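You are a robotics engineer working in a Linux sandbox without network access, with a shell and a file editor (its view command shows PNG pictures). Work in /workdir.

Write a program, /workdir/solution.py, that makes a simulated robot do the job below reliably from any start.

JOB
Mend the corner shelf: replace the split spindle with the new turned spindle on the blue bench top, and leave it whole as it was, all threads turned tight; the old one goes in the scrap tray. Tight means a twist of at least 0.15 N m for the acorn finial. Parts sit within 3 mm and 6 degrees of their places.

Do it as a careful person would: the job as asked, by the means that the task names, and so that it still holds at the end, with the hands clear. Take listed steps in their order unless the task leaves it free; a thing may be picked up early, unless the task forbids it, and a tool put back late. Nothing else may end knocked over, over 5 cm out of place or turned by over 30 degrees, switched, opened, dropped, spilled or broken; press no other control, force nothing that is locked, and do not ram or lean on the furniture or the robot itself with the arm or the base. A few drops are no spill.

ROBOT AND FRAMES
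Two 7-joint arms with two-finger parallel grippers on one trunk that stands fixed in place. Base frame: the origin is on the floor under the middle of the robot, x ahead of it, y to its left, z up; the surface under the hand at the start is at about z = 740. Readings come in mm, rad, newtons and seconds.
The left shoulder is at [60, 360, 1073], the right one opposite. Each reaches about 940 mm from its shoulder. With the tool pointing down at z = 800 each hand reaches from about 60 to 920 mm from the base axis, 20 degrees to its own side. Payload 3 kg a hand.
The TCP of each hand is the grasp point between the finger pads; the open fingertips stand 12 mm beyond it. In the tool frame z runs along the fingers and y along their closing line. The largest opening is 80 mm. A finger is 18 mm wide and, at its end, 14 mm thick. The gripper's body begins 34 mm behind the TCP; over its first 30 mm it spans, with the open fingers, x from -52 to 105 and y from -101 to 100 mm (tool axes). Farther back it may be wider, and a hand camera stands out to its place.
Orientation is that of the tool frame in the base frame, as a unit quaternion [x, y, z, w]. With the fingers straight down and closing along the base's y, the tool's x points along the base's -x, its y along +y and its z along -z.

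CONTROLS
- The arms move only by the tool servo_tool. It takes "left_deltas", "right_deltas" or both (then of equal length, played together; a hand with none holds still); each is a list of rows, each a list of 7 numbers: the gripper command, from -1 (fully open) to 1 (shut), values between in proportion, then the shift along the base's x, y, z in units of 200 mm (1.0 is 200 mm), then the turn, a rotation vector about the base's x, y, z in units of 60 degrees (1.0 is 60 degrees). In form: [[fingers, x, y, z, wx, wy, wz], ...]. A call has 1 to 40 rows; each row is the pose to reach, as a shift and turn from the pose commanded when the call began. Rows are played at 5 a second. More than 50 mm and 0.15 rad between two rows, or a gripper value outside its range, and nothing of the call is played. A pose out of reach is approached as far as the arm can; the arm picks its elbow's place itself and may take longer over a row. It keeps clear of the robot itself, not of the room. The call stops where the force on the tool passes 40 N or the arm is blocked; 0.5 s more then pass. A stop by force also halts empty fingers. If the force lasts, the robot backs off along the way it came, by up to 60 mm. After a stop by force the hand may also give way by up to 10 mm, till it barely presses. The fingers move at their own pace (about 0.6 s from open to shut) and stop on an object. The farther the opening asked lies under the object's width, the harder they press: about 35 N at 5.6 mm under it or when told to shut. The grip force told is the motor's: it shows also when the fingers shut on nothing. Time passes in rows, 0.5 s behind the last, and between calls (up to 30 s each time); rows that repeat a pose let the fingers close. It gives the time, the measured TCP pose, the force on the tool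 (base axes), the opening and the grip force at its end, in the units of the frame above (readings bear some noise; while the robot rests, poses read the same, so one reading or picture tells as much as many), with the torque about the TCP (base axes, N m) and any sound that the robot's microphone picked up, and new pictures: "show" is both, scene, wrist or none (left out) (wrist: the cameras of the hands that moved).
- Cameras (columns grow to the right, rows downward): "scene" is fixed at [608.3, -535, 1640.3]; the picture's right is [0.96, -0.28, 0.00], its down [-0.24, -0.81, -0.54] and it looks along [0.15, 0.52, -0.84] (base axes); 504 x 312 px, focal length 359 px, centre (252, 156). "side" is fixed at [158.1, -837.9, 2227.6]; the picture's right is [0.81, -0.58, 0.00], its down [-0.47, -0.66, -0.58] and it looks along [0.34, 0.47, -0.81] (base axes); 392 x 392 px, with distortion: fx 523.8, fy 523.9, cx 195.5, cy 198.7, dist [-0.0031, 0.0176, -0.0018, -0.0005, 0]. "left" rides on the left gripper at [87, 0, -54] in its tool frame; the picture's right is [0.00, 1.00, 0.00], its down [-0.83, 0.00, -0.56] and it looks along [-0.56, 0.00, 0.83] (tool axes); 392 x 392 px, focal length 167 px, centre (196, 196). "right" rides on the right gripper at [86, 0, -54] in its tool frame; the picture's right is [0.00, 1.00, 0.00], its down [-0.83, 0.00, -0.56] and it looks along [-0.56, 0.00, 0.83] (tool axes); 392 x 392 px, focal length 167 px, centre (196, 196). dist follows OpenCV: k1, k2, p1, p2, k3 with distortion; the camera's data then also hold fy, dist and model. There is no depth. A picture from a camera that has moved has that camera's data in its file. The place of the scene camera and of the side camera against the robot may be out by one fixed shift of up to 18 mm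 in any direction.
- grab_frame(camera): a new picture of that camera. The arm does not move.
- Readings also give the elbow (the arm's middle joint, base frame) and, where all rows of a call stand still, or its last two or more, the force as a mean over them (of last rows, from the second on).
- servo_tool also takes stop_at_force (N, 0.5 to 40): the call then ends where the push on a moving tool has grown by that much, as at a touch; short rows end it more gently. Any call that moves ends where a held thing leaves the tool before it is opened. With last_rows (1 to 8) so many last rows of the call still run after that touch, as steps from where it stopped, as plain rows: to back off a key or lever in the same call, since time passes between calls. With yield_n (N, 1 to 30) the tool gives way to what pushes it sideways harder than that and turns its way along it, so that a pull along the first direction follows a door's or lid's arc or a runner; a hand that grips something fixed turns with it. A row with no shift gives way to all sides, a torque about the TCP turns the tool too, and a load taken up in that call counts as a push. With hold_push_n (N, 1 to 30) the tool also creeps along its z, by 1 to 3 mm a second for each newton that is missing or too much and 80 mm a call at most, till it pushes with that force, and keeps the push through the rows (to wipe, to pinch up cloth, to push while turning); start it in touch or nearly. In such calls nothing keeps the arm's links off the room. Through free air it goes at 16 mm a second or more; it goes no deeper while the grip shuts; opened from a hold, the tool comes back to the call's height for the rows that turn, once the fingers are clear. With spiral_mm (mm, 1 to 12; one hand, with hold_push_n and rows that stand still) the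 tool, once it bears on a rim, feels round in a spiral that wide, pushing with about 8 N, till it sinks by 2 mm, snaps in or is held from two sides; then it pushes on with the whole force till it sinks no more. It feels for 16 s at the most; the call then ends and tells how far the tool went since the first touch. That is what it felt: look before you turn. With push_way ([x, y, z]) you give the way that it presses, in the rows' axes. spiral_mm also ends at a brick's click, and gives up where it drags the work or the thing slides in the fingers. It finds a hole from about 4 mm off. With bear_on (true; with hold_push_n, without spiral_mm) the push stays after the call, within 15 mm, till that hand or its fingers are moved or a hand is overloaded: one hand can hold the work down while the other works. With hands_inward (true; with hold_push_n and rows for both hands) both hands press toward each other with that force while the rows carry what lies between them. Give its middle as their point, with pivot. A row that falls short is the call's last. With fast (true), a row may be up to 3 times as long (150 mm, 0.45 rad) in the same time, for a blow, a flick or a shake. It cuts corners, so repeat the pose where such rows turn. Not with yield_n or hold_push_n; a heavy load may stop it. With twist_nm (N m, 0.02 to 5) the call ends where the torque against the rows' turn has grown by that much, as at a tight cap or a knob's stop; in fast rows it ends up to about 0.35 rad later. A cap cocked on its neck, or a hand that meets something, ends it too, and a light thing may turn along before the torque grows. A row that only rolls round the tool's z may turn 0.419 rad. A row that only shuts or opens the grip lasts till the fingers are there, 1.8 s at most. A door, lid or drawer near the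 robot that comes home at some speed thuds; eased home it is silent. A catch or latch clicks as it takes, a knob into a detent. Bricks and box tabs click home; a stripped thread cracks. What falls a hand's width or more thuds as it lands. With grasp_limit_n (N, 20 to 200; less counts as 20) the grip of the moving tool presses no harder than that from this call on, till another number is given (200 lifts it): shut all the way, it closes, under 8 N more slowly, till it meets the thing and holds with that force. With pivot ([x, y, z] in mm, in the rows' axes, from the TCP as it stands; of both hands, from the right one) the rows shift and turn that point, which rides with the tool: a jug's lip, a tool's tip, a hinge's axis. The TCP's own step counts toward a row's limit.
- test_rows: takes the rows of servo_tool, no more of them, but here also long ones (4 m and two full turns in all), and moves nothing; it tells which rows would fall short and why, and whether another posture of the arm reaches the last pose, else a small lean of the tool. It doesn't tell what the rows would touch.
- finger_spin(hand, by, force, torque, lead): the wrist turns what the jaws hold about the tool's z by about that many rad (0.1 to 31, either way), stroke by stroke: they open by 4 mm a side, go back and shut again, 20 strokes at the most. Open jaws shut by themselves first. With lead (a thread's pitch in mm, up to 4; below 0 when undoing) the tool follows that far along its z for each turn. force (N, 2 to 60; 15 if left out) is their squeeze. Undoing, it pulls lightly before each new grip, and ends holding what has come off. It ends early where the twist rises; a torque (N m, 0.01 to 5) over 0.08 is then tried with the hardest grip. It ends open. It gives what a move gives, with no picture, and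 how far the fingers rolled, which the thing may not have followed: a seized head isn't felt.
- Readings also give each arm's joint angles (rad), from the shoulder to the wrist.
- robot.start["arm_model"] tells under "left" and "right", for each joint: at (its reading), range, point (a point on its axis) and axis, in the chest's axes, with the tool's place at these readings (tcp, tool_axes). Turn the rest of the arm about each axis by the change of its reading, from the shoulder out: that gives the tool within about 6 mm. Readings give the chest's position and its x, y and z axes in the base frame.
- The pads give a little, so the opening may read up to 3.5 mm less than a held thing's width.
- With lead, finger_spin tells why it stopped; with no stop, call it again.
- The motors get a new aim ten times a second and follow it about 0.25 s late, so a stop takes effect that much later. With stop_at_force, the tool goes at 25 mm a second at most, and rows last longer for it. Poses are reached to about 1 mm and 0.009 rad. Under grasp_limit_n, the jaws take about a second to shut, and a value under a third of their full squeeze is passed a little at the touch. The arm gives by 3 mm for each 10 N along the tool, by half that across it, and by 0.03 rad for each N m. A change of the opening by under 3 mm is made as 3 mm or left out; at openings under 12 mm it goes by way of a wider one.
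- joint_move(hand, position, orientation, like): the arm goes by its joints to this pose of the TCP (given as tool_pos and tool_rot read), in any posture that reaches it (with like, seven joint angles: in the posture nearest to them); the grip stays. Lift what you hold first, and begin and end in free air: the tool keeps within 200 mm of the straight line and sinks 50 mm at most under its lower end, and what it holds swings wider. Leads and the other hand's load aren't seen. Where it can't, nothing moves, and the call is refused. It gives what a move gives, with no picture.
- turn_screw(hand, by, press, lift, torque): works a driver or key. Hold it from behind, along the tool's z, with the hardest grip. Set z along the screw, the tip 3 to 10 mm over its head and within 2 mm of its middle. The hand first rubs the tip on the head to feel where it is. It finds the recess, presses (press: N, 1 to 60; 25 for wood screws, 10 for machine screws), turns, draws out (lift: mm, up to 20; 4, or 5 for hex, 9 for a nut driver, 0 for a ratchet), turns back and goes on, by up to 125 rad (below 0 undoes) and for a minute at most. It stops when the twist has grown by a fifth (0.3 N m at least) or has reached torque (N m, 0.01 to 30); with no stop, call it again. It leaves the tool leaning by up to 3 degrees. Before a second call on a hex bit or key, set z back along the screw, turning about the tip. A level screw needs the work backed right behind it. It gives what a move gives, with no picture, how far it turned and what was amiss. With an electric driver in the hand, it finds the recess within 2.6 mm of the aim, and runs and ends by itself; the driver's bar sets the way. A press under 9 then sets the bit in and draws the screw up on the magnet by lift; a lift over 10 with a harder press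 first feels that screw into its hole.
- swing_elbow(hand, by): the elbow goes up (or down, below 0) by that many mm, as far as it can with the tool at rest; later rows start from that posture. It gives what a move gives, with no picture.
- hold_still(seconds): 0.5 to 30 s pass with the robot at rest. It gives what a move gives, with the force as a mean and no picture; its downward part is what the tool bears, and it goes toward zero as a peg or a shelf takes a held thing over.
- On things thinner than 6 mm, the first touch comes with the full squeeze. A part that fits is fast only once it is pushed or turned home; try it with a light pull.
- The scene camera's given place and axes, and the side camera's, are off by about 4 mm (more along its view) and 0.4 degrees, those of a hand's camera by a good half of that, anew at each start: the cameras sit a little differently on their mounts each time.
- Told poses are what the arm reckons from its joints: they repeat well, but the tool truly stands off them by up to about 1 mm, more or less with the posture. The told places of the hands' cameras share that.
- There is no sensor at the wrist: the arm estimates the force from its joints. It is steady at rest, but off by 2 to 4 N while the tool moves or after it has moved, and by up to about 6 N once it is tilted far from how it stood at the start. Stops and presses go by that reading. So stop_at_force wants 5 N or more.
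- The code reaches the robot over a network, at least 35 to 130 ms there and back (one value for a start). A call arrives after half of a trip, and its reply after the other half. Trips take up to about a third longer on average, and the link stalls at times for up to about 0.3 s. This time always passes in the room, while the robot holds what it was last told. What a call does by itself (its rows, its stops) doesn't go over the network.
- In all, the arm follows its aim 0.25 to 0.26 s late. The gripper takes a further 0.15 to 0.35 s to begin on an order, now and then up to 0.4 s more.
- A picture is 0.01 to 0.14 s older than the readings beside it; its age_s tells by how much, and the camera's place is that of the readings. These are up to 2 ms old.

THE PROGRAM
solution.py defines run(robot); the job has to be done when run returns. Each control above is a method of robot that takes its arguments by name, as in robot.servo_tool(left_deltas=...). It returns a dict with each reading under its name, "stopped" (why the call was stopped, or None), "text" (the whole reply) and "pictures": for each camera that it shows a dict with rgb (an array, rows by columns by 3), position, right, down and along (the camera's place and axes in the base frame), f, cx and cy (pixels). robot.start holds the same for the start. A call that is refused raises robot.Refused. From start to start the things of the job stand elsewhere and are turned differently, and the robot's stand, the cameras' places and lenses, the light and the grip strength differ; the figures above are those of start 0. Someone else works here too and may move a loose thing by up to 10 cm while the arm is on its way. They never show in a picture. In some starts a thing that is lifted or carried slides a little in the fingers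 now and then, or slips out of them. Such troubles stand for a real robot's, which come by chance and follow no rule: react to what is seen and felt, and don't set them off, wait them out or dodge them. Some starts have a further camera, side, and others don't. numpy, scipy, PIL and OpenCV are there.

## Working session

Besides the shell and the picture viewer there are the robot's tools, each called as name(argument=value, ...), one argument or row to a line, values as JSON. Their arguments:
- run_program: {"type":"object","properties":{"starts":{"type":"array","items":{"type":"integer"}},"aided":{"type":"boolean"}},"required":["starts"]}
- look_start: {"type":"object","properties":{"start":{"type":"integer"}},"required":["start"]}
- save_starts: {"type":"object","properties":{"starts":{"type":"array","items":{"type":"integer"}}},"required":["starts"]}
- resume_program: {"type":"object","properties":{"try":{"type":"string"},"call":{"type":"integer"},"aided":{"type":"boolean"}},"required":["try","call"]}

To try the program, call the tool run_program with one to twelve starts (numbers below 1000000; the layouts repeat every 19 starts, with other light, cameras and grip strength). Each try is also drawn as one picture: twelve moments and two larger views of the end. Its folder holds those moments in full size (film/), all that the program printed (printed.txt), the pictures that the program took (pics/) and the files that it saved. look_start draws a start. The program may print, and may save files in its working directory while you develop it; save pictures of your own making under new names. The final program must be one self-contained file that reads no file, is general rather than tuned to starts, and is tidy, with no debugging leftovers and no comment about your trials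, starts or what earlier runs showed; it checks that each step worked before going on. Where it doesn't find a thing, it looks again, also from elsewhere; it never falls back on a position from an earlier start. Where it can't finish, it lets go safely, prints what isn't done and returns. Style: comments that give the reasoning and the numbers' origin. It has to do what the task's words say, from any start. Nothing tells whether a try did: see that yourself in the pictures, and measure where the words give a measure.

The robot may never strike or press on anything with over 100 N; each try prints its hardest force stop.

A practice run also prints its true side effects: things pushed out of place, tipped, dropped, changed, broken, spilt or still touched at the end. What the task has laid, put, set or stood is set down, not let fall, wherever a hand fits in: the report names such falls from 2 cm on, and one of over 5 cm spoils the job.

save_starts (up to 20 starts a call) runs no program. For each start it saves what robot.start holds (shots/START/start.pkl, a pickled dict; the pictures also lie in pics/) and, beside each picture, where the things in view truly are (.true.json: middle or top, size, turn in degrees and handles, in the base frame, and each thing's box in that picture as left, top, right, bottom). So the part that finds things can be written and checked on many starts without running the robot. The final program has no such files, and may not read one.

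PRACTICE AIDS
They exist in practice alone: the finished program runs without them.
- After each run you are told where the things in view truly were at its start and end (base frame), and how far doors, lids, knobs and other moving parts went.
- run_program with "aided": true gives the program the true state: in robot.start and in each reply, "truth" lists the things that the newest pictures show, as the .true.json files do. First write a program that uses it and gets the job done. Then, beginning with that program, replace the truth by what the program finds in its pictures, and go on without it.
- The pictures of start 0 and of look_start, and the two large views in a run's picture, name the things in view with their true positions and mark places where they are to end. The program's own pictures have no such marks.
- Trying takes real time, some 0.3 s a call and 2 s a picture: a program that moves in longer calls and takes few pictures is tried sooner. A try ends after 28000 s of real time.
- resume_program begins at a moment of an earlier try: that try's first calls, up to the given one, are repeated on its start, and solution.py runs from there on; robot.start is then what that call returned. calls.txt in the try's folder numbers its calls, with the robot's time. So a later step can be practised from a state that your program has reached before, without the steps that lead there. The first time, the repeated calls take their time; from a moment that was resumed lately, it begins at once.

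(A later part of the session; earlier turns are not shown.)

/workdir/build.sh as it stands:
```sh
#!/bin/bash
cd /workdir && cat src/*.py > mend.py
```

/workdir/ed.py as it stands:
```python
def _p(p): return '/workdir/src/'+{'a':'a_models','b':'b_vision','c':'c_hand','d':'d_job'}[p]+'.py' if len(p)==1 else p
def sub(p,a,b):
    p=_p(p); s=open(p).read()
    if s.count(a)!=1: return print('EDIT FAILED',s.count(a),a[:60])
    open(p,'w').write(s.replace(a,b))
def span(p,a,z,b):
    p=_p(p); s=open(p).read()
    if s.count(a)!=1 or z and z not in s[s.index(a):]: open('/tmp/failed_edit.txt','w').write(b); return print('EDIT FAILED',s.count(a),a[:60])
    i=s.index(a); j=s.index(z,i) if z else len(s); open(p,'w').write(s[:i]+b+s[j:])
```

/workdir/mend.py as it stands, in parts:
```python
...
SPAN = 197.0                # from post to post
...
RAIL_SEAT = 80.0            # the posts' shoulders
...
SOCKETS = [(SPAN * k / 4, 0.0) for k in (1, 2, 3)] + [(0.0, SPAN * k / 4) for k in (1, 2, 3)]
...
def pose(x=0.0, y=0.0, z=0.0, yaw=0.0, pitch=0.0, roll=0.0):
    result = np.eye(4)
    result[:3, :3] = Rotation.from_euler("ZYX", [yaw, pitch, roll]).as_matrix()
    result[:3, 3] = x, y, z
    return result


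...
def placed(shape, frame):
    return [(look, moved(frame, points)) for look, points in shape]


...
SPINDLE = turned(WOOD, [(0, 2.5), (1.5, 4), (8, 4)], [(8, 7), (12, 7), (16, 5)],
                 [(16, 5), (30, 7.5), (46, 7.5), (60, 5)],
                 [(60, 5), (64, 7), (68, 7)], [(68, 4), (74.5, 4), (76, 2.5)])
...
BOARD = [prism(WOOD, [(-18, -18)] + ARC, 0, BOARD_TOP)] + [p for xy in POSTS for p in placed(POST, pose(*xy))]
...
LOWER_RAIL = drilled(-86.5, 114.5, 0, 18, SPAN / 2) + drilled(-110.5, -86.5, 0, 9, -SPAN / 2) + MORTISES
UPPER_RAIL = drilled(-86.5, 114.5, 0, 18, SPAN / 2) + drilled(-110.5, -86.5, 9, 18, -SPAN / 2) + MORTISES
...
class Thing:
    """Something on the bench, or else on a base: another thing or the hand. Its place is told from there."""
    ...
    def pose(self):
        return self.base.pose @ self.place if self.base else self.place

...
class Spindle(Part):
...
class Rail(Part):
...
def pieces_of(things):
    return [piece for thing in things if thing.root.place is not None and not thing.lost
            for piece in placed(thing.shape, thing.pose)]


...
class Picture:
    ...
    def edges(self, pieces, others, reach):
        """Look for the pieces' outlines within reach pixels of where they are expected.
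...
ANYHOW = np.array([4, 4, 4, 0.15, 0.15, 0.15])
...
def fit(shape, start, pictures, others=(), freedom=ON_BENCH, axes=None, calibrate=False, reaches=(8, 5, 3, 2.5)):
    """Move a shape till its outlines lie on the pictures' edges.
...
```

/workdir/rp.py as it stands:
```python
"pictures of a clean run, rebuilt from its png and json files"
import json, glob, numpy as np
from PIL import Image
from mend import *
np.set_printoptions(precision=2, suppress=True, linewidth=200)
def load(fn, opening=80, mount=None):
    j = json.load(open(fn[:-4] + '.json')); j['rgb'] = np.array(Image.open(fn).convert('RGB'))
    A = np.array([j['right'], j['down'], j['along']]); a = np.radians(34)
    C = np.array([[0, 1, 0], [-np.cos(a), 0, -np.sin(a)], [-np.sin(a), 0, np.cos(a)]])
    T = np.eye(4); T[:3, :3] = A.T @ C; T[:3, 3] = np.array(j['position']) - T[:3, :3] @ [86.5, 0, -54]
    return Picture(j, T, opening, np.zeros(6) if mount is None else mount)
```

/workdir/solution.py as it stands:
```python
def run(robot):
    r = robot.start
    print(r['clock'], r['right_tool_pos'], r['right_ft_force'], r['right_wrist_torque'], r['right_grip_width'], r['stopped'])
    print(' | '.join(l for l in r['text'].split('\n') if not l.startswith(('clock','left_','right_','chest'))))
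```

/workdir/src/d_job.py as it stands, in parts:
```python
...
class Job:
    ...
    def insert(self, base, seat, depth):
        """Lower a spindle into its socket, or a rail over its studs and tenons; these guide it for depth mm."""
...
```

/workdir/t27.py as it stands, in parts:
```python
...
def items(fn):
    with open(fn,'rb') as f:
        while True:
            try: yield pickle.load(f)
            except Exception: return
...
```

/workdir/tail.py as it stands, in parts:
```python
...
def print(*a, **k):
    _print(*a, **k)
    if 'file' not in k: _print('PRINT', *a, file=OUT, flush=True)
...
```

View /workdir/pics/m1.png

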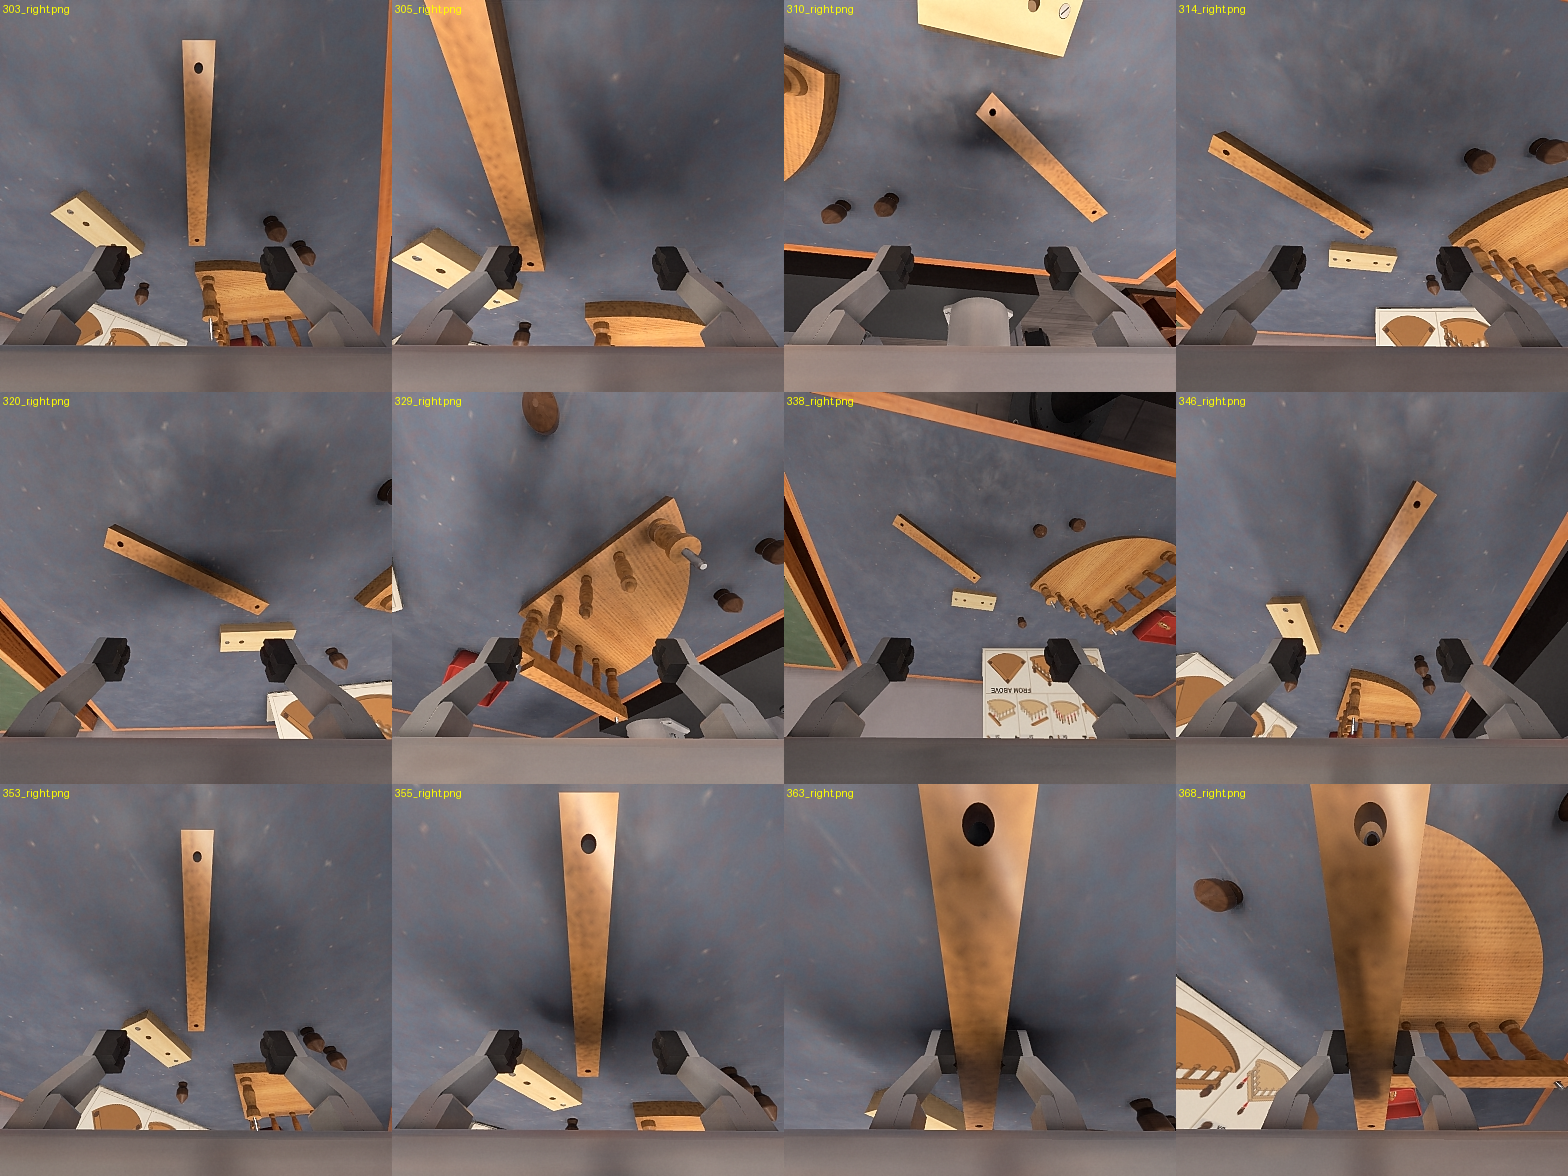

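```bash
cd /workdir && ./build.sh && cat > /tmp/t.py <<'EOF'
import sys; sys.path.insert(0,'/workdir')
from rp import *
P='runs/040_start307/pics/%d_right.png'
shelf=Thing('shelf',BOARD,None,pose(592,76,740,np.radians(163)))
sp=[Spindle('s',SPINDLE,shelf,pose(*xy,12)) for xy in SOCKETS]
lo=Rail('l',LOWER_RAIL,shelf,pose(SPAN/2,0,RAIL_SEAT)); up=Rail('u',UPPER_RAIL,shelf,pose(0,SPAN/2,RAIL_SEAT,np.pi/2))
body=BOARD+[p for t in sp+[lo] for p in placed(t.shape,t.place)]
mount=np.zeros(6)
pl,m=fit(body,shelf.pose,[load(P%n,mount=mount) for n in (294,296,298,300)],calibrate=True); shelf.place=pl; print(pl[:3,3],m)
oth=pieces_of([shelf,lo]+sp)
for ns in ((310,312,314,316),(318,320,323,325),(327,329,331,333),(336,338,340,342),(344,346,348,351)):
    pics=[load(P%n,mount=mount) for n in ns]
    out=[]
    for start in (up.pose, pose(487,-383,740,np.radians(59)),pose(487,-383,740,np.radians(239))):
        W,m=fit(up.shape,start,pics,oth,ANYHOW,start@up.spine,reaches=(4,3,3,2.5))
        out.append((round(m,2),sum(len(p.edges(placed(up.shape,W),oth,2.5)[0]) for p in pics)))
    print(ns,out)
EOF
python /tmp/t.py
```

```text
[590.85  73.92 740.  ] 0.9620774938169827
(310, 312, 314, 316) [(np.float64(0.36), 114), (np.float64(0.86), 1275), (np.float64(0.98), 1281)]
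(318, 320, 323, 325) [(np.float64(0.88), 16), (np.float64(0.74), 1372), (np.float64(0.86), 1373)]
(327, 329, 331, 333) [(np.float64(0.2), 1078), (0.0, 0), (0.0, 0)]
(336, 338, 340, 342) [(np.float64(0.22), 679), (np.float64(0.81), 1313), (np.float64(0.88), 1330)]
(344, 346, 348, 351) [(np.float64(0.72), 18), (np.float64(0.74), 1374), (np.float64(0.85), 1372)]
```

```bash
cd /workdir && python - <<'EOF'
from ed import sub
sub('b','''    """Find a part at a likely pose, or lying anyhow within radius of centre. Gives what fit gives."""''',
'''    """Find a part within radius of centre, at a likely pose or lying anyhow. Gives what fit gives."""''')
sub('b','''    finds = []
    for start in starts + likely:
''','''    # Farther off, so little of an outline may show that it matches by chance.
    starts += [start for start in likely if np.linalg.norm((start @ part.spine)[:2, 3] - centre) < radius]
    finds = [(None, 0.0)]
    for start in starts:
''')
EOF
./build.sh && cp mend.py solution.py && python -c "import solution" && diff final_v1.py solution.py; awk 'length>120' solution.py; md5sum solution.py; cp solution.py final_v2.py
```

```text
486c486
<     """Find a part at a likely pose, or lying anyhow within radius of centre. Gives what fit gives."""
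---
>     """Find a part within radius of centre, at a likely pose or lying anyhow. Gives what fit gives."""
519,520c519,522
<     finds = []
<     for start in starts + likely:
---
>     # Farther off, so little of an outline may show that it matches by chance.
>     starts += [start for start in likely if np.linalg.norm((start @ part.spine)[:2, 3] - centre) < radius]
>     finds = [(None, 0.0)]
>     for start in starts:
1427c1429,1431
<         if hand.feel_down(home - 3, 2) > home + 2.5:
---
>         height = hand.feel_down(home - 3, 2) - home
>         hand.go(raised(hand.pose, 10), 10)      # the fingers mustn't scrape over it when they open
>         if height > 2.5:
96eb00b87db24b66d56027b158342e4f  solution.py
```

run_program(
  starts=[310,311,312,313,314,315,316,317,318,320,323,326],
)

```text
start 310: the program ran to its end; ended at 1092 s after 503 calls; force stops 0; side effects: none; picture: runs/046_start310/film.png
truly, at the start (base frame, mm): galleried corner shelf middle [632.0, -158.0, 793.0], turned -176.0 degrees; turned spindle middle [676.0, -54.0, 790.0], turned -176.0 degrees; turned spindle middle [615.0, -310.0, 789.0], turned -90.0 degrees; turned spindle middle [578.0, -61.0, 790.0], turned -176.0 degrees; turned spindle middle [729.0, -100.0, 790.0], turned -176.0 degrees; turned spindle middle [732.0, -149.0, 790.0], turned -176.0 degrees; turned spindle middle [736.0, -198.0, 790.0], turned -176.0 degrees; lower gallery rail middle [625.0, -57.0, 829.0], turned -176.0 degrees; upper gallery rail middle [732.0, -151.0, 829.0], turned -86.0 degrees; acorn finial middle [725.0, -50.0, 857.0], turned -176.0 degrees; acorn finial middle [529.0, -64.0, 857.0], turned -176.0 degrees; acorn finial middle [739.0, -247.0, 857.0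], turned -176.0 degrees; split spindle middle [627.0, -57.0, 790.0], turned -176.0 degrees; scrap tray top [630.0, 94.0, 744.0], turned -151.0 degrees; scrap tray middle [630.0, 94.0, 757.0], turned -151.0 degrees
truly, at the end (base frame, mm): galleried corner shelf middle [628.0, -160.0, 793.0], turned -177.0 degrees; turned spindle middle [674.0, -56.0, 790.0], turned -176.0 degrees; turned spindle middle [625.0, -59.0, 790.0], turned -50.0 degrees; turned spindle middle [576.0, -62.0, 790.0], turned -176.0 degrees; turned spindle middle [726.0, -103.0, 790.0], turned -178.0 degrees; turned spindle middle [729.0, -152.0, 790.0], turned -178.0 degrees; turned spindle middle [732.0, -201.0, 790.0], turned -178.0 degrees; lower gallery rail middle [623.0, -59.0, 829.0], turned -177.0 degrees; upper gallery rail middle [729.0, -154.0, 829.0], turned -87.0 degrees; acorn finial middle [724.0, -54.0, 857.0], turned -164.0 degrees; acorn finial middle [527.0, -64.0, 857.0], turned -129.0 degrees; acorn finial middle [734.0, -250.0, 857.0], turned -150.0 degrees; split spindle middle [626.0, 101.0, 752.0], turned -150.0 degrees; scrap tray top [631.0, 94.0, 744.0], turned -151.0 degrees
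Trying to fit the lower rail: the lower rail slipped out of the fingers
Trying to fit the lower rail: the lower rail slipped out of the fingers
The shelf is mended.

start 311: the program ran to its end; ended at 990 s after 450 calls; force stops 0; side effects: none; picture: runs/046_start311/film.png
truly, at the start (base frame, mm): galleried corner shelf middle [471.0, 4.0, 793.0], turned 104.0 degrees; turned spindle middle [582.0, -21.0, 790.0], turned 104.0 degrees; turned spindle middle [615.0, -260.0, 789.0], turned -90.0 degrees; turned spindle middle [558.0, 74.0, 790.0], turned 104.0 degrees; turned spindle middle [546.0, -81.0, 790.0], turned 104.0 degrees; turned spindle middle [499.0, -93.0, 790.0], turned 104.0 degrees; turned spindle middle [451.0, -106.0, 790.0], turned 104.0 degrees; lower gallery rail middle [569.0, 28.0, 829.0], turned 104.0 degrees; upper gallery rail middle [497.0, -94.0, 829.0], turned -166.0 degrees; acorn finial middle [594.0, -69.0, 857.0], turned 104.0 degrees; acorn finial middle [546.0, 122.0, 857.0], turned 104.0 degrees; acorn finial middle [403.0, -118.0, 857.0], turned 104.0 degrees; split spindle middle [570.0, 26.0, 790.0], turned 104.0 degrees; scrap tray top [761.0, 138.0, 744.0], turned -93.0 degrees; scrap tray middle [761.0, 138.0, 757.0], turned -93.0 degrees
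truly, at the end (base frame, mm): galleried corner shelf middle [465.0, 7.0, 793.0], turned 104.0 degrees; turned spindle middle [576.0, -19.0, 790.0], turned 104.0 degrees; turned spindle middle [564.0, 29.0, 790.0], turned -110.0 degrees; turned spindle middle [552.0, 77.0, 790.0], turned 104.0 degrees; turned spindle middle [540.0, -78.0, 790.0], turned 104.0 degrees; turned spindle middle [492.0, -91.0, 790.0], turned 103.0 degrees; turned spindle middle [445.0, -103.0, 790.0], turned 103.0 degrees; lower gallery rail middle [563.0, 31.0, 829.0], turned 104.0 degrees; upper gallery rail middle [490.0, -91.0, 829.0], turned -166.0 degrees; acorn finial middle [588.0, -66.0, 857.0], turned 138.0 degrees; acorn finial middle [540.0, 125.0, 857.0], turned 80.0 degrees; acorn finial middle [397.0, -114.0, 857.0], turned -169.0 degrees; split spindle middle [756.0, 138.0, 752.0], turned -70.0 degrees; scrap tray top [762.0, 139.0, 744.0], turned -93.0 degrees
Trying to take off the third finial: the third finial slipped out of the fingers
The shelf is mended.

start 312: the program ran to its end; ended at 972 s after 430 calls; force stops 0; side effects: none; picture: runs/046_start312/film.png
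truly, at the start (base frame, mm): galleried corner shelf middle [499.0, -57.0, 793.0], turned 142.0 degrees; turned spindle middle [602.0, -10.0, 790.0], turned 142.0 degrees; turned spindle middle [615.0, -310.0, 789.0], turned -90.0 degrees; turned spindle middle [525.0, 51.0, 790.0], turned 142.0 degrees; turned spindle middle [610.0, -79.0, 790.0], turned 142.0 degrees; turned spindle middle [580.0, -118.0, 790.0], turned 142.0 degrees; turned spindle middle [549.0, -157.0, 790.0], turned 142.0 degrees; lower gallery rail middle [562.0, 22.0, 829.0], turned 142.0 degrees; upper gallery rail middle [579.0, -119.0, 829.0], turned -128.0 degrees; acorn finial middle [641.0, -40.0, 857.0], turned 142.0 degrees; acorn finial middle [486.0, 81.0, 857.0], turned 142.0 degrees; acorn finial middle [519.0, -195.0, 857.0], turned 142.0 degrees; split spindle middle [563.0, 21.0, 790.0], turned 142.0 degrees; scrap tray top [615.0, 280.0, 744.0], turned -90.0 degrees; scrap tray middle [615.0, 280.0, 757.0], turned -90.0 degrees; shelf leaflet middle [925.0, -129.0, 873.0], turned -94.0 degrees
truly, at the end (base frame, mm): galleried corner shelf middle [497.0, -62.0, 793.0], turned 142.0 degrees; turned spindle middle [599.0, -14.0, 790.0], turned 142.0 degrees; turned spindle middle [561.0, 16.0, 790.0], turned -80.0 degrees; turned spindle middle [522.0, 46.0, 790.0], turned 143.0 degrees; turned spindle middle [608.0, -83.0, 790.0], turned 142.0 degrees; turned spindle middle [578.0, -122.0, 790.0], turned 142.0 degrees; turned spindle middle [548.0, -161.0, 790.0], turned 142.0 degrees; lower gallery rail middle [558.0, 17.0, 829.0], turned 142.0 degrees; upper gallery rail middle [577.0, -123.0, 829.0], turned -128.0 degrees; acorn finial middle [639.0, -44.0, 857.0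], turned 155.0 degrees; acorn finial middle [483.0, 77.0, 857.0], turned -170.0 degrees; acorn finial middle [518.0, -200.0, 857.0], turned -68.0 degrees; split spindle middle [610.0, 277.0, 752.0], turned 110.0 degrees; scrap tray top [615.0, 281.0, 744.0], turned -90.0 degrees
The shelf is mended.

start 313: the program ran to its end; ended at 1194 s after 578 calls; force stops 0; side effects: none; picture: runs/046_start313/film.png
truly, at the start (base frame, mm): galleried corner shelf middle [564.0, -148.0, 793.0], turned 112.0 degrees; turned spindle middle [677.0, -157.0, 790.0], turned 112.0 degrees; turned spindle middle [615.0, -360.0, 789.0], turned -90.0 degrees; turned spindle middle [640.0, -66.0, 790.0], turned 112.0 degrees; turned spindle middle [651.0, -221.0, 790.0], turned 112.0 degrees; turned spindle middle [605.0, -240.0, 790.0], turned 112.0 degrees; turned spindle middle [560.0, -259.0, 790.0], turned 112.0 degrees; lower gallery rail middle [658.0, -109.0, 829.0], turned 112.0 degrees; upper gallery rail middle [603.0, -241.0, 829.0], turned -158.0 degrees; acorn finial middle [696.0, -202.0, 857.0], turned 112.0 degrees; acorn finial middle [621.0, -20.0, 857.0], turned 112.0 degrees; acorn finial middle [514.0, -278.0, 857.0], turned 112.0 degrees; split spindle middle [659.0, -111.0, 790.0], turned 112.0 degrees; scrap tray top [615.0, 230.0, 744.0], turned -90.0 degrees; scrap tray middle [615.0, 230.0, 757.0], turned -90.0 degrees
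truly, at the end (base frame, mm): galleried corner shelf middle [558.0, -149.0, 793.0], turned 112.0 degrees; turned spindle middle [670.0, -160.0, 790.0], turned 112.0 degrees; turned spindle middle [652.0, -114.0, 790.0], turned -71.0 degrees; turned spindle middle [634.0, -68.0, 790.0], turned 113.0 degrees; turned spindle middle [643.0, -224.0, 790.0], turned 111.0 degrees; turned spindle middle [597.0, -242.0, 790.0], turned 111.0 degrees; turned spindle middle [551.0, -260.0, 790.0], turned 111.0 degrees; lower gallery rail middle [652.0, -112.0, 829.0], turned 112.0 degrees; upper gallery rail middle [595.0, -242.0, 829.0], turned -158.0 degrees; acorn finial middle [689.0, -206.0, 857.0], turned 143.0 degrees; acorn finial middle [616.0, -23.0, 857.0], turned -74.0 degrees; acorn finial middle [506.0, -278.0, 857.0], turned -145.0 degrees; split spindle middle [612.0, 235.0, 752.0], turned 80.0 degrees; scrap tray top [615.0, 230.0, 744.0], turned -90.0 degrees
Trying to take off the first finial: the first finial slipped out of the fingers
Trying to fit the third finial: the third finial slipped out of the fingers
The shelf is mended.

start 314: the program ran to its end; ended at 915 s after 406 calls; force stops 0; side effects: none; picture: runs/046_start314/film.png
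truly, at the start (base frame, mm): galleried corner shelf middle [506.0, -24.0, 793.0], turned -147.0 degrees; turned spindle middle [494.0, 89.0, 790.0], turned -147.0 degrees; turned spindle middle [665.0, -310.0, 789.0], turned -90.0 degrees; turned spindle middle [412.0, 35.0, 790.0], turned -147.0 degrees; turned spindle middle [563.0, 74.0, 790.0], turned -147.0 degrees; turned spindle middle [590.0, 33.0, 790.0], turned -147.0 degrees; turned spindle middle [617.0, -8.0, 790.0], turned -147.0 degrees; lower gallery rail middle [451.0, 61.0, 829.0], turned -147.0 degrees; upper gallery rail middle [591.0, 31.0, 829.0], turned -57.0 degrees; acorn finial middle [536.0, 116.0, 857.0], turned -147.0 degrees; acorn finial middle [371.0, 8.0, 857.0], turned -147.0 degrees; acorn finial middle [643.0, -49.0, 857.0], turned -147.0 degrees; split spindle middle [453.0, 62.0, 790.0], turned -147.0 degrees; scrap tray top [809.0, 50.0, 744.0], turned 36.0 degrees
truly, at the end (base frame, mm): galleried corner shelf middle [505.0, -23.0, 793.0], turned -146.0 degrees; turned spindle middle [492.0, 90.0, 790.0], turned -146.0 degrees; turned spindle middle [451.0, 62.0, 790.0], turned -53.0 degrees; turned spindle middle [410.0, 35.0, 790.0], turned -145.0 degrees; turned spindle middle [560.0, 76.0, 790.0], turned -148.0 degrees; turned spindle middle [587.0, 35.0, 790.0], turned -148.0 degrees; turned spindle middle [614.0, -6.0, 790.0], turned -148.0 degrees; lower gallery rail middle [449.0, 61.0, 829.0], turned -146.0 degrees; upper gallery rail middle [588.0, 34.0, 829.0], turned -56.0 degrees; acorn finial middle [533.0, 117.0, 857.0], turned -133.0 degrees; acorn finial middle [369.0, 8.0, 857.0], turned -110.0 degrees; acorn finial middle [642.0, -47.0, 857.0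], turned -141.0 degrees; split spindle middle [794.0, 43.0, 752.0], turned -60.0 degrees; scrap tray top [810.0, 50.0, 744.0], turned 36.0 degrees
The shelf is mended.

start 315: the program ran to its end; ended at 1007 s after 437 calls; force stops 0; side effects: none; picture: runs/046_start315/film.png
truly, at the start (base frame, mm): galleried corner shelf middle [571.0, -192.0, 793.0], turned 125.0 degrees; turned spindle middle [683.0, -177.0, 790.0], turned 125.0 degrees; turned spindle middle [615.0, -410.0, 789.0], turned -90.0 degrees; turned spindle middle [627.0, -96.0, 790.0], turned 125.0 degrees; turned spindle middle [671.0, -245.0, 790.0], turned 125.0 degrees; turned spindle middle [631.0, -273.0, 790.0], turned 125.0 degrees; turned spindle middle [591.0, -302.0, 790.0], turned 125.0 degrees; lower gallery rail middle [654.0, -135.0, 829.0], turned 125.0 degrees; upper gallery rail middle [629.0, -275.0, 829.0], turned -145.0 degrees; acorn finial middle [712.0, -217.0, 857.0], turned 125.0 degrees; acorn finial middle [599.0, -56.0, 857.0], turned 125.0 degrees; acorn finial middle [550.0, -330.0, 857.0], turned 125.0 degrees; split spindle middle [655.0, -136.0, 790.0], turned 125.0 degrees; scrap tray top [615.0, 180.0, 744.0], turned -90.0 degrees; scrap tray middle [615.0, 180.0, 757.0], turned -90.0 degrees
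truly, at the end (base frame, mm): galleried corner shelf middle [562.0, -191.0, 793.0], turned 124.0 degrees; turned spindle middle [674.0, -178.0, 790.0], turned 125.0 degrees; turned spindle middle [647.0, -137.0, 790.0], turned -91.0 degrees; turned spindle middle [619.0, -96.0, 790.0], turned 125.0 degrees; turned spindle middle [661.0, -246.0, 790.0], turned 124.0 degrees; turned spindle middle [620.0, -273.0, 790.0], turned 124.0 degrees; turned spindle middle [580.0, -302.0, 790.0], turned 123.0 degrees; lower gallery rail middle [646.0, -135.0, 829.0], turned 124.0 degrees; upper gallery rail middle [619.0, -275.0, 829.0], turned -146.0 degrees; acorn finial middle [702.0, -218.0, 857.0], turned 157.0 degrees; acorn finial middle [592.0, -55.0, 857.0], turned 148.0 degrees; acorn finial middle [539.0, -329.0, 857.0], turned 116.0 degrees; split spindle middle [610.0, 185.0, 752.0], turned -110.0 degrees; scrap tray top [615.0, 180.0, 744.0], turned -90.0 degrees
The shelf is mended.

start 316: the program ran to its end; ended at 894 s after 387 calls; force stops 0; side effects: none; picture: runs/046_start316/film.png
truly, at the start (base frame, mm): galleried corner shelf middle [494.0, -142.0, 793.0], turned 127.0 degrees; turned spindle middle [605.0, -122.0, 790.0], turned 127.0 degrees; turned spindle middle [615.0, -360.0, 789.0], turned -90.0 degrees; turned spindle middle [546.0, -43.0, 790.0], turned 127.0 degrees; turned spindle middle [596.0, -191.0, 790.0], turned 127.0 degrees; turned spindle middle [557.0, -221.0, 790.0], turned 127.0 degrees; turned spindle middle [518.0, -250.0, 790.0], turned 127.0 degrees; lower gallery rail middle [574.0, -81.0, 829.0], turned 127.0 degrees; upper gallery rail middle [555.0, -222.0, 829.0], turned -143.0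 degrees; acorn finial middle [635.0, -161.0, 857.0], turned 127.0 degrees; acorn finial middle [516.0, -4.0, 857.0], turned 127.0 degrees; acorn finial middle [478.0, -280.0, 857.0], turned 127.0 degrees; split spindle middle [576.0, -83.0, 790.0], turned 127.0 degrees; scrap tray top [615.0, 230.0, 744.0], turned -90.0 degrees; scrap tray middle [615.0, 230.0, 757.0], turned -90.0 degrees
truly, at the end (base frame, mm): galleried corner shelf middle [490.0, -146.0, 793.0], turned 127.0 degrees; turned spindle middle [601.0, -125.0, 790.0], turned 127.0 degrees; turned spindle middle [571.0, -86.0, 790.0], turned -64.0 degrees; turned spindle middle [542.0, -47.0, 790.0], turned 128.0 degrees; turned spindle middle [592.0, -194.0, 790.0], turned 127.0 degrees; turned spindle middle [553.0, -224.0, 790.0], turned 127.0 degrees; turned spindle middle [514.0, -254.0, 790.0], turned 126.0 degrees; lower gallery rail middle [570.0, -84.0, 829.0], turned 127.0 degrees; upper gallery rail middle [551.0, -225.0, 829.0], turned -143.0 degrees; acorn finial middle [631.0, -165.0, 857.0], turned -174.0 degrees; acorn finial middle [512.0, -8.0, 857.0], turned 163.0 degrees; acorn finial middle [475.0, -284.0, 857.0], turned -162.0 degrees; split spindle middle [609.0, 230.0, 752.0], turned 91.0 degrees; scrap tray top [616.0, 231.0, 744.0], turned -90.0 degrees
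The shelf is mended.

start 317: the program ran to its end; ended at 924 s after 409 calls; force stops 0; side effects: none; picture: runs/046_start317/film.png
truly, at the start (base frame, mm): galleried corner shelf middle [510.0, -259.0, 793.0], turned 158.0 degrees; turned spindle middle [596.0, -185.0, 790.0], turned 158.0 degrees; turned spindle middle [615.0, -460.0, 789.0], turned -90.0 degrees; turned spindle middle [505.0, -147.0, 790.0], turned 158.0 degrees; turned spindle middle [623.0, -249.0, 790.0], turned 158.0 degrees; turned spindle middle [604.0, -295.0, 790.0], turned 158.0 degrees; turned spindle middle [586.0, -340.0, 790.0], turned 158.0 degrees; lower gallery rail middle [549.0, -165.0, 829.0], turned 158.0 degrees; upper gallery rail middle [604.0, -297.0, 829.0], turned -112.0 degrees; acorn finial middle [642.0, -204.0, 857.0], turned 158.0 degrees; acorn finial middle [460.0, -129.0, 857.0], turned 158.0 degrees; acorn finial middle [567.0, -386.0, 857.0], turned 158.0 degrees; split spindle middle [551.0, -166.0, 790.0], turned 158.0 degrees; scrap tray top [615.0, 130.0, 744.0], turned -90.0 degrees; scrap tray middle [615.0, 130.0, 757.0], turned -90.0 degrees
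truly, at the end (base frame, mm): galleried corner shelf middle [508.0, -259.0, 793.0], turned 158.0 degrees; turned spindle middle [594.0, -185.0, 790.0], turned 159.0 degrees; turned spindle middle [548.0, -167.0, 790.0], turned -60.0 degrees; turned spindle middle [502.0, -148.0, 790.0], turned 160.0 degrees; turned spindle middle [621.0, -249.0, 790.0], turned 158.0 degrees; turned spindle middle [602.0, -295.0, 790.0], turned 158.0 degrees; turned spindle middle [584.0, -340.0, 790.0], turned 158.0 degrees; lower gallery rail middle [546.0, -166.0, 829.0], turned 158.0 degrees; upper gallery rail middle [602.0, -296.0, 829.0], turned -112.0 degrees; acorn finial middle [640.0, -204.0, 857.0], turned -172.0 degrees; acorn finial middle [457.0, -130.0, 857.0], turned 178.0 degrees; acorn finial middle [566.0, -386.0, 857.0], turned 161.0 degrees; split spindle middle [610.0, 130.0, 752.0], turned 110.0 degrees; scrap tray top [616.0, 130.0, 744.0], turned -90.0 degrees
Trying to take off the first finial: something is in the way of the first finial
The shelf is mended.

start 318: the program ran to its end; ended at 984 s after 426 calls; force stops 0; side effects: none; picture: runs/046_start318/film.png
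truly, at the start (base frame, mm): galleried corner shelf middle [639.0, 49.0, 793.0], turned 134.0 degrees; turned spindle middle [748.0, 82.0, 790.0], turned 134.0 degrees; turned spindle middle [615.0, -260.0, 789.0], turned -90.0 degrees; turned spindle middle [679.0, 153.0, 790.0], turned 134.0 degrees; turned spindle middle [747.0, 12.0, 790.0], turned 134.0 degrees; turned spindle middle [712.0, -22.0, 790.0], turned 134.0 degrees; turned spindle middle [676.0, -56.0, 790.0], turned 134.0 degrees; lower gallery rail middle [712.0, 119.0, 829.0], turned 134.0 degrees; upper gallery rail middle [710.0, -23.0, 829.0], turned -136.0 degrees; acorn finial middle [782.0, 47.0, 857.0], turned 134.0 degrees; acorn finial middle [645.0, 188.0, 857.0], turned 134.0 degrees; acorn finial middle [641.0, -90.0, 857.0], turned 134.0 degrees; split spindle middle [714.0, 117.0, 790.0], turned 134.0 degrees; scrap tray top [615.0, 330.0, 744.0], turned -90.0 degrees; scrap tray middle [615.0, 330.0, 757.0], turned -90.0 degrees
truly, at the end (base frame, mm): galleried corner shelf middle [637.0, 39.0, 793.0], turned 134.0 degrees; turned spindle middle [745.0, 73.0, 790.0], turned 134.0 degrees; turned spindle middle [711.0, 108.0, 790.0], turned -96.0 degrees; turned spindle middle [677.0, 144.0, 790.0], turned 135.0 degrees; turned spindle middle [744.0, 3.0, 790.0], turned 134.0 degrees; turned spindle middle [709.0, -31.0, 790.0], turned 134.0 degrees; turned spindle middle [674.0, -66.0, 790.0], turned 133.0 degrees; lower gallery rail middle [710.0, 110.0, 829.0], turned 134.0 degrees; upper gallery rail middle [708.0, -32.0, 829.0], turned -136.0 degrees; acorn finial middle [780.0, 37.0, 857.0], turned 91.0 degrees; acorn finial middle [643.0, 179.0, 857.0], turned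 138.0 degrees; acorn finial middle [639.0, -100.0, 857.0], turned -12.0 degrees; split spindle middle [609.0, 313.0, 752.0], turned 160.0 degrees; scrap tray top [616.0, 330.0, 744.0], turned -90.0 degrees
The shelf is mended.

start 320: the program ran to its end; ended at 1053 s after 488 calls; force stops 0; side effects: none; picture: runs/046_start320/film.png
truly, at the start (base frame, mm): galleried corner shelf middle [467.0, -102.0, 793.0], turned 98.0 degrees; turned spindle middle [574.0, -138.0, 790.0], turned 98.0 degrees; turned spindle middle [615.0, -260.0, 789.0], turned -90.0 degrees; turned spindle middle [560.0, -41.0, 790.0], turned 98.0 degrees; turned spindle middle [533.0, -194.0, 790.0], turned 98.0 degrees; turned spindle middle [484.0, -201.0, 790.0], turned 98.0 degrees; turned spindle middle [435.0, -208.0, 790.0], turned 98.0 degrees; lower gallery rail middle [567.0, -88.0, 829.0], turned 98.0 degrees; upper gallery rail middle [482.0, -202.0, 829.0], turned -172.0 degrees; acorn finial middle [582.0, -187.0, 857.0], turned 98.0 degrees; acorn finial middle [553.0, 8.0, 857.0], turned 98.0 degrees; acorn finial middle [387.0, -216.0, 857.0], turned 98.0 degrees; split spindle middle [567.0, -89.0, 790.0], turned 98.0 degrees; scrap tray top [562.0, 165.0, 744.0], turned 99.0 degrees; scrap tray middle [562.0, 165.0, 757.0], turned 99.0 degrees; shelf leaflet middle [888.0, 16.0, 873.0], turned -89.0 degrees
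truly, at the end (base frame, mm): galleried corner shelf middle [463.0, -100.0, 793.0], turned 98.0 degrees; turned spindle middle [570.0, -136.0, 790.0], turned 99.0 degrees; turned spindle middle [563.0, -87.0, 790.0], turned -75.0 degrees; turned spindle middle [556.0, -39.0, 790.0], turned 100.0 degrees; turned spindle middle [529.0, -192.0, 790.0], turned 98.0 degrees; turned spindle middle [480.0, -199.0, 790.0], turned 98.0 degrees; turned spindle middle [431.0, -207.0, 790.0], turned 98.0 degrees; lower gallery rail middle [563.0, -85.0, 829.0], turned 98.0 degrees; upper gallery rail middle [478.0, -200.0, 829.0], turned -172.0 degrees; acorn finial middle [578.0, -185.0, 857.0], turned 70.0 degrees; acorn finial middle [549.0, 10.0, 857.0], turned 143.0 degrees; acorn finial middle [383.0, -214.0, 857.0], turned -111.0 degrees; split spindle middle [553.0, 170.0, 752.0], turned -100.0 degrees; scrap tray top [562.0, 165.0, 744.0], turned 99.0 degrees
Trying to fit the upper rail: the upper rail slipped out of the fingers
The shelf is mended.

start 323: the program ran to its end; ended at 964 s after 435 calls; force stops 0; side effects: none; picture: runs/046_start323/film.png
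truly, at the start (base frame, mm): galleried corner shelf middle [727.0, -126.0, 793.0], turned 96.0 degrees; turned spindle middle [833.0, -167.0, 790.0], turned 96.0 degrees; turned spindle middle [715.0, -360.0, 789.0], turned -90.0 degrees; turned spindle middle [823.0, -69.0, 790.0], turned 96.0 degrees; turned spindle middle [790.0, -221.0, 790.0], turned 96.0 degrees; turned spindle middle [741.0, -226.0, 790.0], turned 96.0 degrees; turned spindle middle [692.0, -231.0, 790.0], turned 96.0 degrees; lower gallery rail middle [828.0, -116.0, 829.0], turned 96.0 degrees; upper gallery rail middle [739.0, -226.0, 829.0], turned -174.0 degrees; acorn finial middle [839.0, -216.0, 857.0], turned 96.0 degrees; acorn finial middle [818.0, -20.0, 857.0], turned 96.0 degrees; acorn finial middle [643.0, -237.0, 857.0], turned 96.0 degrees; split spindle middle [828.0, -118.0, 790.0], turned 96.0 degrees; scrap tray top [715.0, 230.0, 744.0], turned -90.0 degrees; scrap tray middle [715.0, 230.0, 757.0], turned -90.0 degrees
truly, at the end (base frame, mm): galleried corner shelf middle [729.0, -122.0, 793.0], turned 95.0 degrees; turned spindle middle [835.0, -165.0, 790.0], turned 95.0 degrees; turned spindle middle [830.0, -116.0, 790.0], turned -109.0 degrees; turned spindle middle [826.0, -67.0, 790.0], turned 95.0 degrees; turned spindle middle [790.0, -218.0, 790.0], turned 95.0 degrees; turned spindle middle [741.0, -223.0, 790.0], turned 95.0 degrees; turned spindle middle [692.0, -227.0, 790.0], turned 94.0 degrees; lower gallery rail middle [830.0, -114.0, 829.0], turned 95.0 degrees; upper gallery rail middle [739.0, -223.0, 829.0], turned -175.0 degrees; acorn finial middle [839.0, -214.0, 857.0], turned 142.0 degrees; acorn finial middle [822.0, -18.0, 857.0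], turned 132.0 degrees; acorn finial middle [643.0, -232.0, 857.0], turned -65.0 degrees; split spindle middle [711.0, 228.0, 752.0], turned 120.0 degrees; scrap tray top [716.0, 230.0, 744.0], turned -90.0 degrees
The shelf is mended.

start 326: the program ran to its end; ended at 1436 s after 685 calls; force stops 0; side effects: none; picture: runs/046_start326/film.png
truly, at the start (base frame, mm): galleried corner shelf middle [466.0, 11.0, 793.0], turned 163.0 degrees; turned spindle middle [546.0, 92.0, 790.0], turned 163.0 degrees; turned spindle middle [615.0, -260.0, 789.0], turned -90.0 degrees; turned spindle middle [452.0, 122.0, 790.0], turned 163.0 degrees; turned spindle middle [578.0, 31.0, 790.0], turned 163.0 degrees; turned spindle middle [564.0, -16.0, 790.0], turned 163.0 degrees; turned spindle middle [549.0, -63.0, 790.0], turned 163.0 degrees; lower gallery rail middle [497.0, 108.0, 829.0], turned 163.0 degrees; upper gallery rail middle [563.0, -18.0, 829.0], turned -107.0 degrees; acorn finial middle [593.0, 78.0, 857.0], turned 163.0 degrees; acorn finial middle [405.0, 136.0, 857.0], turned 163.0 degrees; acorn finial middle [535.0, -110.0, 857.0], turned 163.0 degrees; split spindle middle [499.0, 107.0, 790.0], turned 163.0 degrees; scrap tray top [615.0, 330.0, 744.0], turned -90.0 degrees; scrap tray middle [615.0, 330.0, 757.0], turned -90.0 degrees; shelf leaflet middle [896.0, 5.0, 873.0], turned -80.0 degrees
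truly, at the end (base frame, mm): galleried corner shelf middle [463.0, 6.0, 793.0], turned 163.0 degrees; turned spindle middle [542.0, 87.0, 790.0], turned 163.0 degrees; turned spindle middle [495.0, 102.0, 790.0], turned -69.0 degrees; turned spindle middle [448.0, 117.0, 790.0], turned 164.0 degrees; turned spindle middle [574.0, 26.0, 790.0], turned 162.0 degrees; turned spindle middle [560.0, -21.0, 790.0], turned 162.0 degrees; turned spindle middle [545.0, -68.0, 790.0], turned 163.0 degrees; lower gallery rail middle [493.0, 103.0, 829.0], turned 163.0 degrees; upper gallery rail middle [559.0, -23.0, 829.0], turned -107.0 degrees; acorn finial middle [589.0, 73.0, 857.0], turned -179.0 degrees; acorn finial middle [401.0, 131.0, 857.0], turned -111.0 degrees; acorn finial middle [531.0, -115.0, 857.0], turned -67.0 degrees; split spindle middle [609.0, 315.0, 752.0], turned 160.0 degrees; scrap tray top [615.0, 330.0, 744.0], turned -90.0 degrees
Trying to take off the lower rail: the lower rail slipped out of the fingers
Trying to fit the first finial: the first finial slipped out of the fingers
Trying to fit the first finial: the first finial slipped out of the fingers
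Trying to fit the first finial: the first finial isn't on its stud
The shelf is mended.
```

```bash
cd /workdir && cat > /tmp/chk.py <<'EOF'
import numpy as np
# end places: shelf, lower row (3), upper row (3), lower rail, upper rail, corner, third, first finial
E={310:[[628,-160],[674,-56],[625,-59],[576,-62],[726,-103],[729,-152],[732,-201],[623,-59],[729,-154],[724,-54],[527,-64],[734,-250]],
311:[[465,7],[576,-19],[564,29],[552,77],[540,-78],[492,-91],[445,-103],[563,31],[490,-91],[588,-66],[540,125],[397,-114]],
312:[[497,-62],[599,-14],[561,16],[522,46],[608,-83],[578,-122],[548,-161],[558,17],[577,-123],[639,-44],[483,77],[518,-200]],
313:[[558,-149],[670,-160],[652,-114],[634,-68],[643,-224],[597,-242],[551,-260],[652,-112],[595,-242],[689,-206],[616,-23],[506,-278]],
314:[[505,-23],[492,90],[451,62],[410,35],[560,76],[587,35],[614,-6],[449,61],[588,34],[533,117],[369,8],[642,-47]],
315:[[562,-191],[674,-178],[647,-137],[619,-96],[661,-246],[620,-273],[580,-302],[646,-135],[619,-275],[702,-218],[592,-55],[539,-329]],
316:[[490,-146],[601,-125],[571,-86],[542,-47],[592,-194],[553,-224],[514,-254],[570,-84],[551,-225],[631,-165],[512,-8],[475,-284]],
317:[[508,-259],[594,-185],[548,-167],[502,-148],[621,-249],[602,-295],[584,-340],[546,-166],[602,-296],[640,-204],[457,-130],[566,-386]],
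318:[[637,39],[745,73],[711,108],[677,144],[744,3],[709,-31],[674,-66],[710,110],[708,-32],[780,37],[643,179],[639,-100]],
320:[[463,-100],[570,-136],[563,-87],[556,-39],[529,-192],[480,-199],[431,-207],[563,-85],[478,-200],[578,-185],[549,10],[383,-214]],
323:[[729,-122],[835,-165],[830,-116],[826,-67],[790,-218],[741,-223],[692,-227],[830,-114],[739,-223],[839,-214],[822,-18],[643,-232]],
326:[[463,6],[542,87],[495,102],[448,117],[574,26],[560,-21],[545,-68],[493,103],[559,-23],[589,73],[401,131],[531,-115]]}
S=197
M=np.array([[102,102]]+[[S*k/4,0] for k in (1,2,3)]+[[0,S*k/4] for k in (1,2,3)]+[[S/2+2,0],[0,S/2+2],[0,0],[S,0],[0,S]])@[1,1j]
for k,b in E.items():
    B=np.array(b)@[1,1j]; ref=[0,9,10,11]
    za=M-M[ref].mean(); zb=B-B[ref].mean()
    r=np.sum(zb[ref]*za[ref].conj());r/=abs(r)
    print(k,'max off %.1f mm'%np.abs(zb-r*za).max())
EOF
python /tmp/chk.py; python - <<'EOF'
import glob
for r,a,b in (('046_start317',25,75),('046_start326',400,600)):
    L=[l.split() for l in open(f'/workdir/runs/{r}/calls.txt')]
    P=sorted(f.split('/')[-1][:3] for f in glob.glob(f'/workdir/runs/{r}/pics/*_right.png'))
    t0=0;o=[];g=0
    for l in L:
        n=int(l[0]);t=float(l[1])
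        k={'servo_tool':'','grab_frame':'G','finger_spin':'S','joint_move':'J'}[l[3].strip(',:;')]
        g+=k=='G'
        if a<n<b: o.append(f'G{n}(p{P[g]})' if k=='G' else f'{k}{t-t0:.1f}')
        t0=t
    print(r,' '.join(o));print()
EOF
```

```text
310 max off 1.0 mm
311 max off 1.0 mm
312 max off 1.8 mm
313 max off 1.3 mm
314 max off 1.1 mm
315 max off 1.1 mm
316 max off 1.3 mm
317 max off 1.2 mm
318 max off 1.2 mm
320 max off 1.1 mm
323 max off 0.7 mm
326 max off 1.1 mm
046_start317 5.7 3.4 G28(p035) 1.3 2.5 0.8 1.7 6.5 7.4 7.4 7.3 8.0 7.4 7.4 4.1 1.3 1.4 G43(p059) 1.8 1.3 1.2 2.2 1.6 G49(p066) 3.3 1.3 1.2 2.2 G54(p072) 3.2 2.0 1.1 2.3 5.1 3.6 G61(p081) 1.0 2.5 1.0 1.0 1.0 0.7 1.7 6.8 7.5 7.4 7.4 7.2 7.4

046_start326 1.0 1.0 1.6 1.4 G405(p452) 1.9 1.8 1.5 1.0 1.5 2.0 G412(p460) 3.1 G414(p462) 3.2 G416(p464) 3.2 G418(p466) 8.4 G420(p468) 3.2 G422(p470) 3.2 G424(p472) 3.2 G426(p474) 11.4 2.0 G429(p478) 1.4 G431(p480) 1.2 2.6 1.0 0.9 1.0 1.7 1.3 G439(p488) 1.4 1.8 3.2 1.9 G444(p493) 2.7 2.0 1.2 1.8 1.8 G450(p499) 1.5 G452(p501) 0.9 2.5 1.0 1.0 0.9 1.2 1.6 G460(p509) 2.0 1.8 4.4 2.5 G465(p515) 1.6 0.9 0.8 2.7 6.5 8.0 7.9 7.9 8.0 7.8 1.4 1.4 1.0 2.0 2.0 G481(p532) 3.1 G483(p534) 3.2 G485(p536) 3.2 G487(p538) 11.6 G489(p540) 2.3 G491(p542) 1.9 2.6 0.9 1.0 1.7 1.4 G498(p549) 2.1 1.8 2.7 2.0 G503(p555) 2.8 2.0 1.6 1.8 4.9 1.2 G510(p562) 1.3 G512(p564) 1.4 G514(p566) 0.8 2.6 0.9 1.5 1.4 G520(p572) 2.0 1.8 2.0 1.7 G525(p577) 2.2 2.1 1.1 1.8 1.8 G531(p583) 1.5 G533(p585) 0.9 2.5 1.0 1.0 0.9 1.7 1.4 G541(p594) 1.4 1.8 2.9 G545(p598) 2.7 2.3 1.2 1.8 1.7 G551(p604) 1.5 G553(p606) 1.4 1.1 2.6 G557(p610) 3.2 G559(p612) 3.2 G561(p614) 3.2 G563(p616) 6.3 G565(p618) 1.5 G567(p620) 1.3 2.5 1.7 1.4 G572(p625) 1.4 1.6 5.0 4.0 1.9 G578(p632) 1.6 0.9 1.0 0.9 0.8 2.4 6.7 7.2 7.9 7.3 7.2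 7.5 1.2 S26.1 1.2 1.1 1.2 G596(p651) 1.4 1.6 G599(p654)
```

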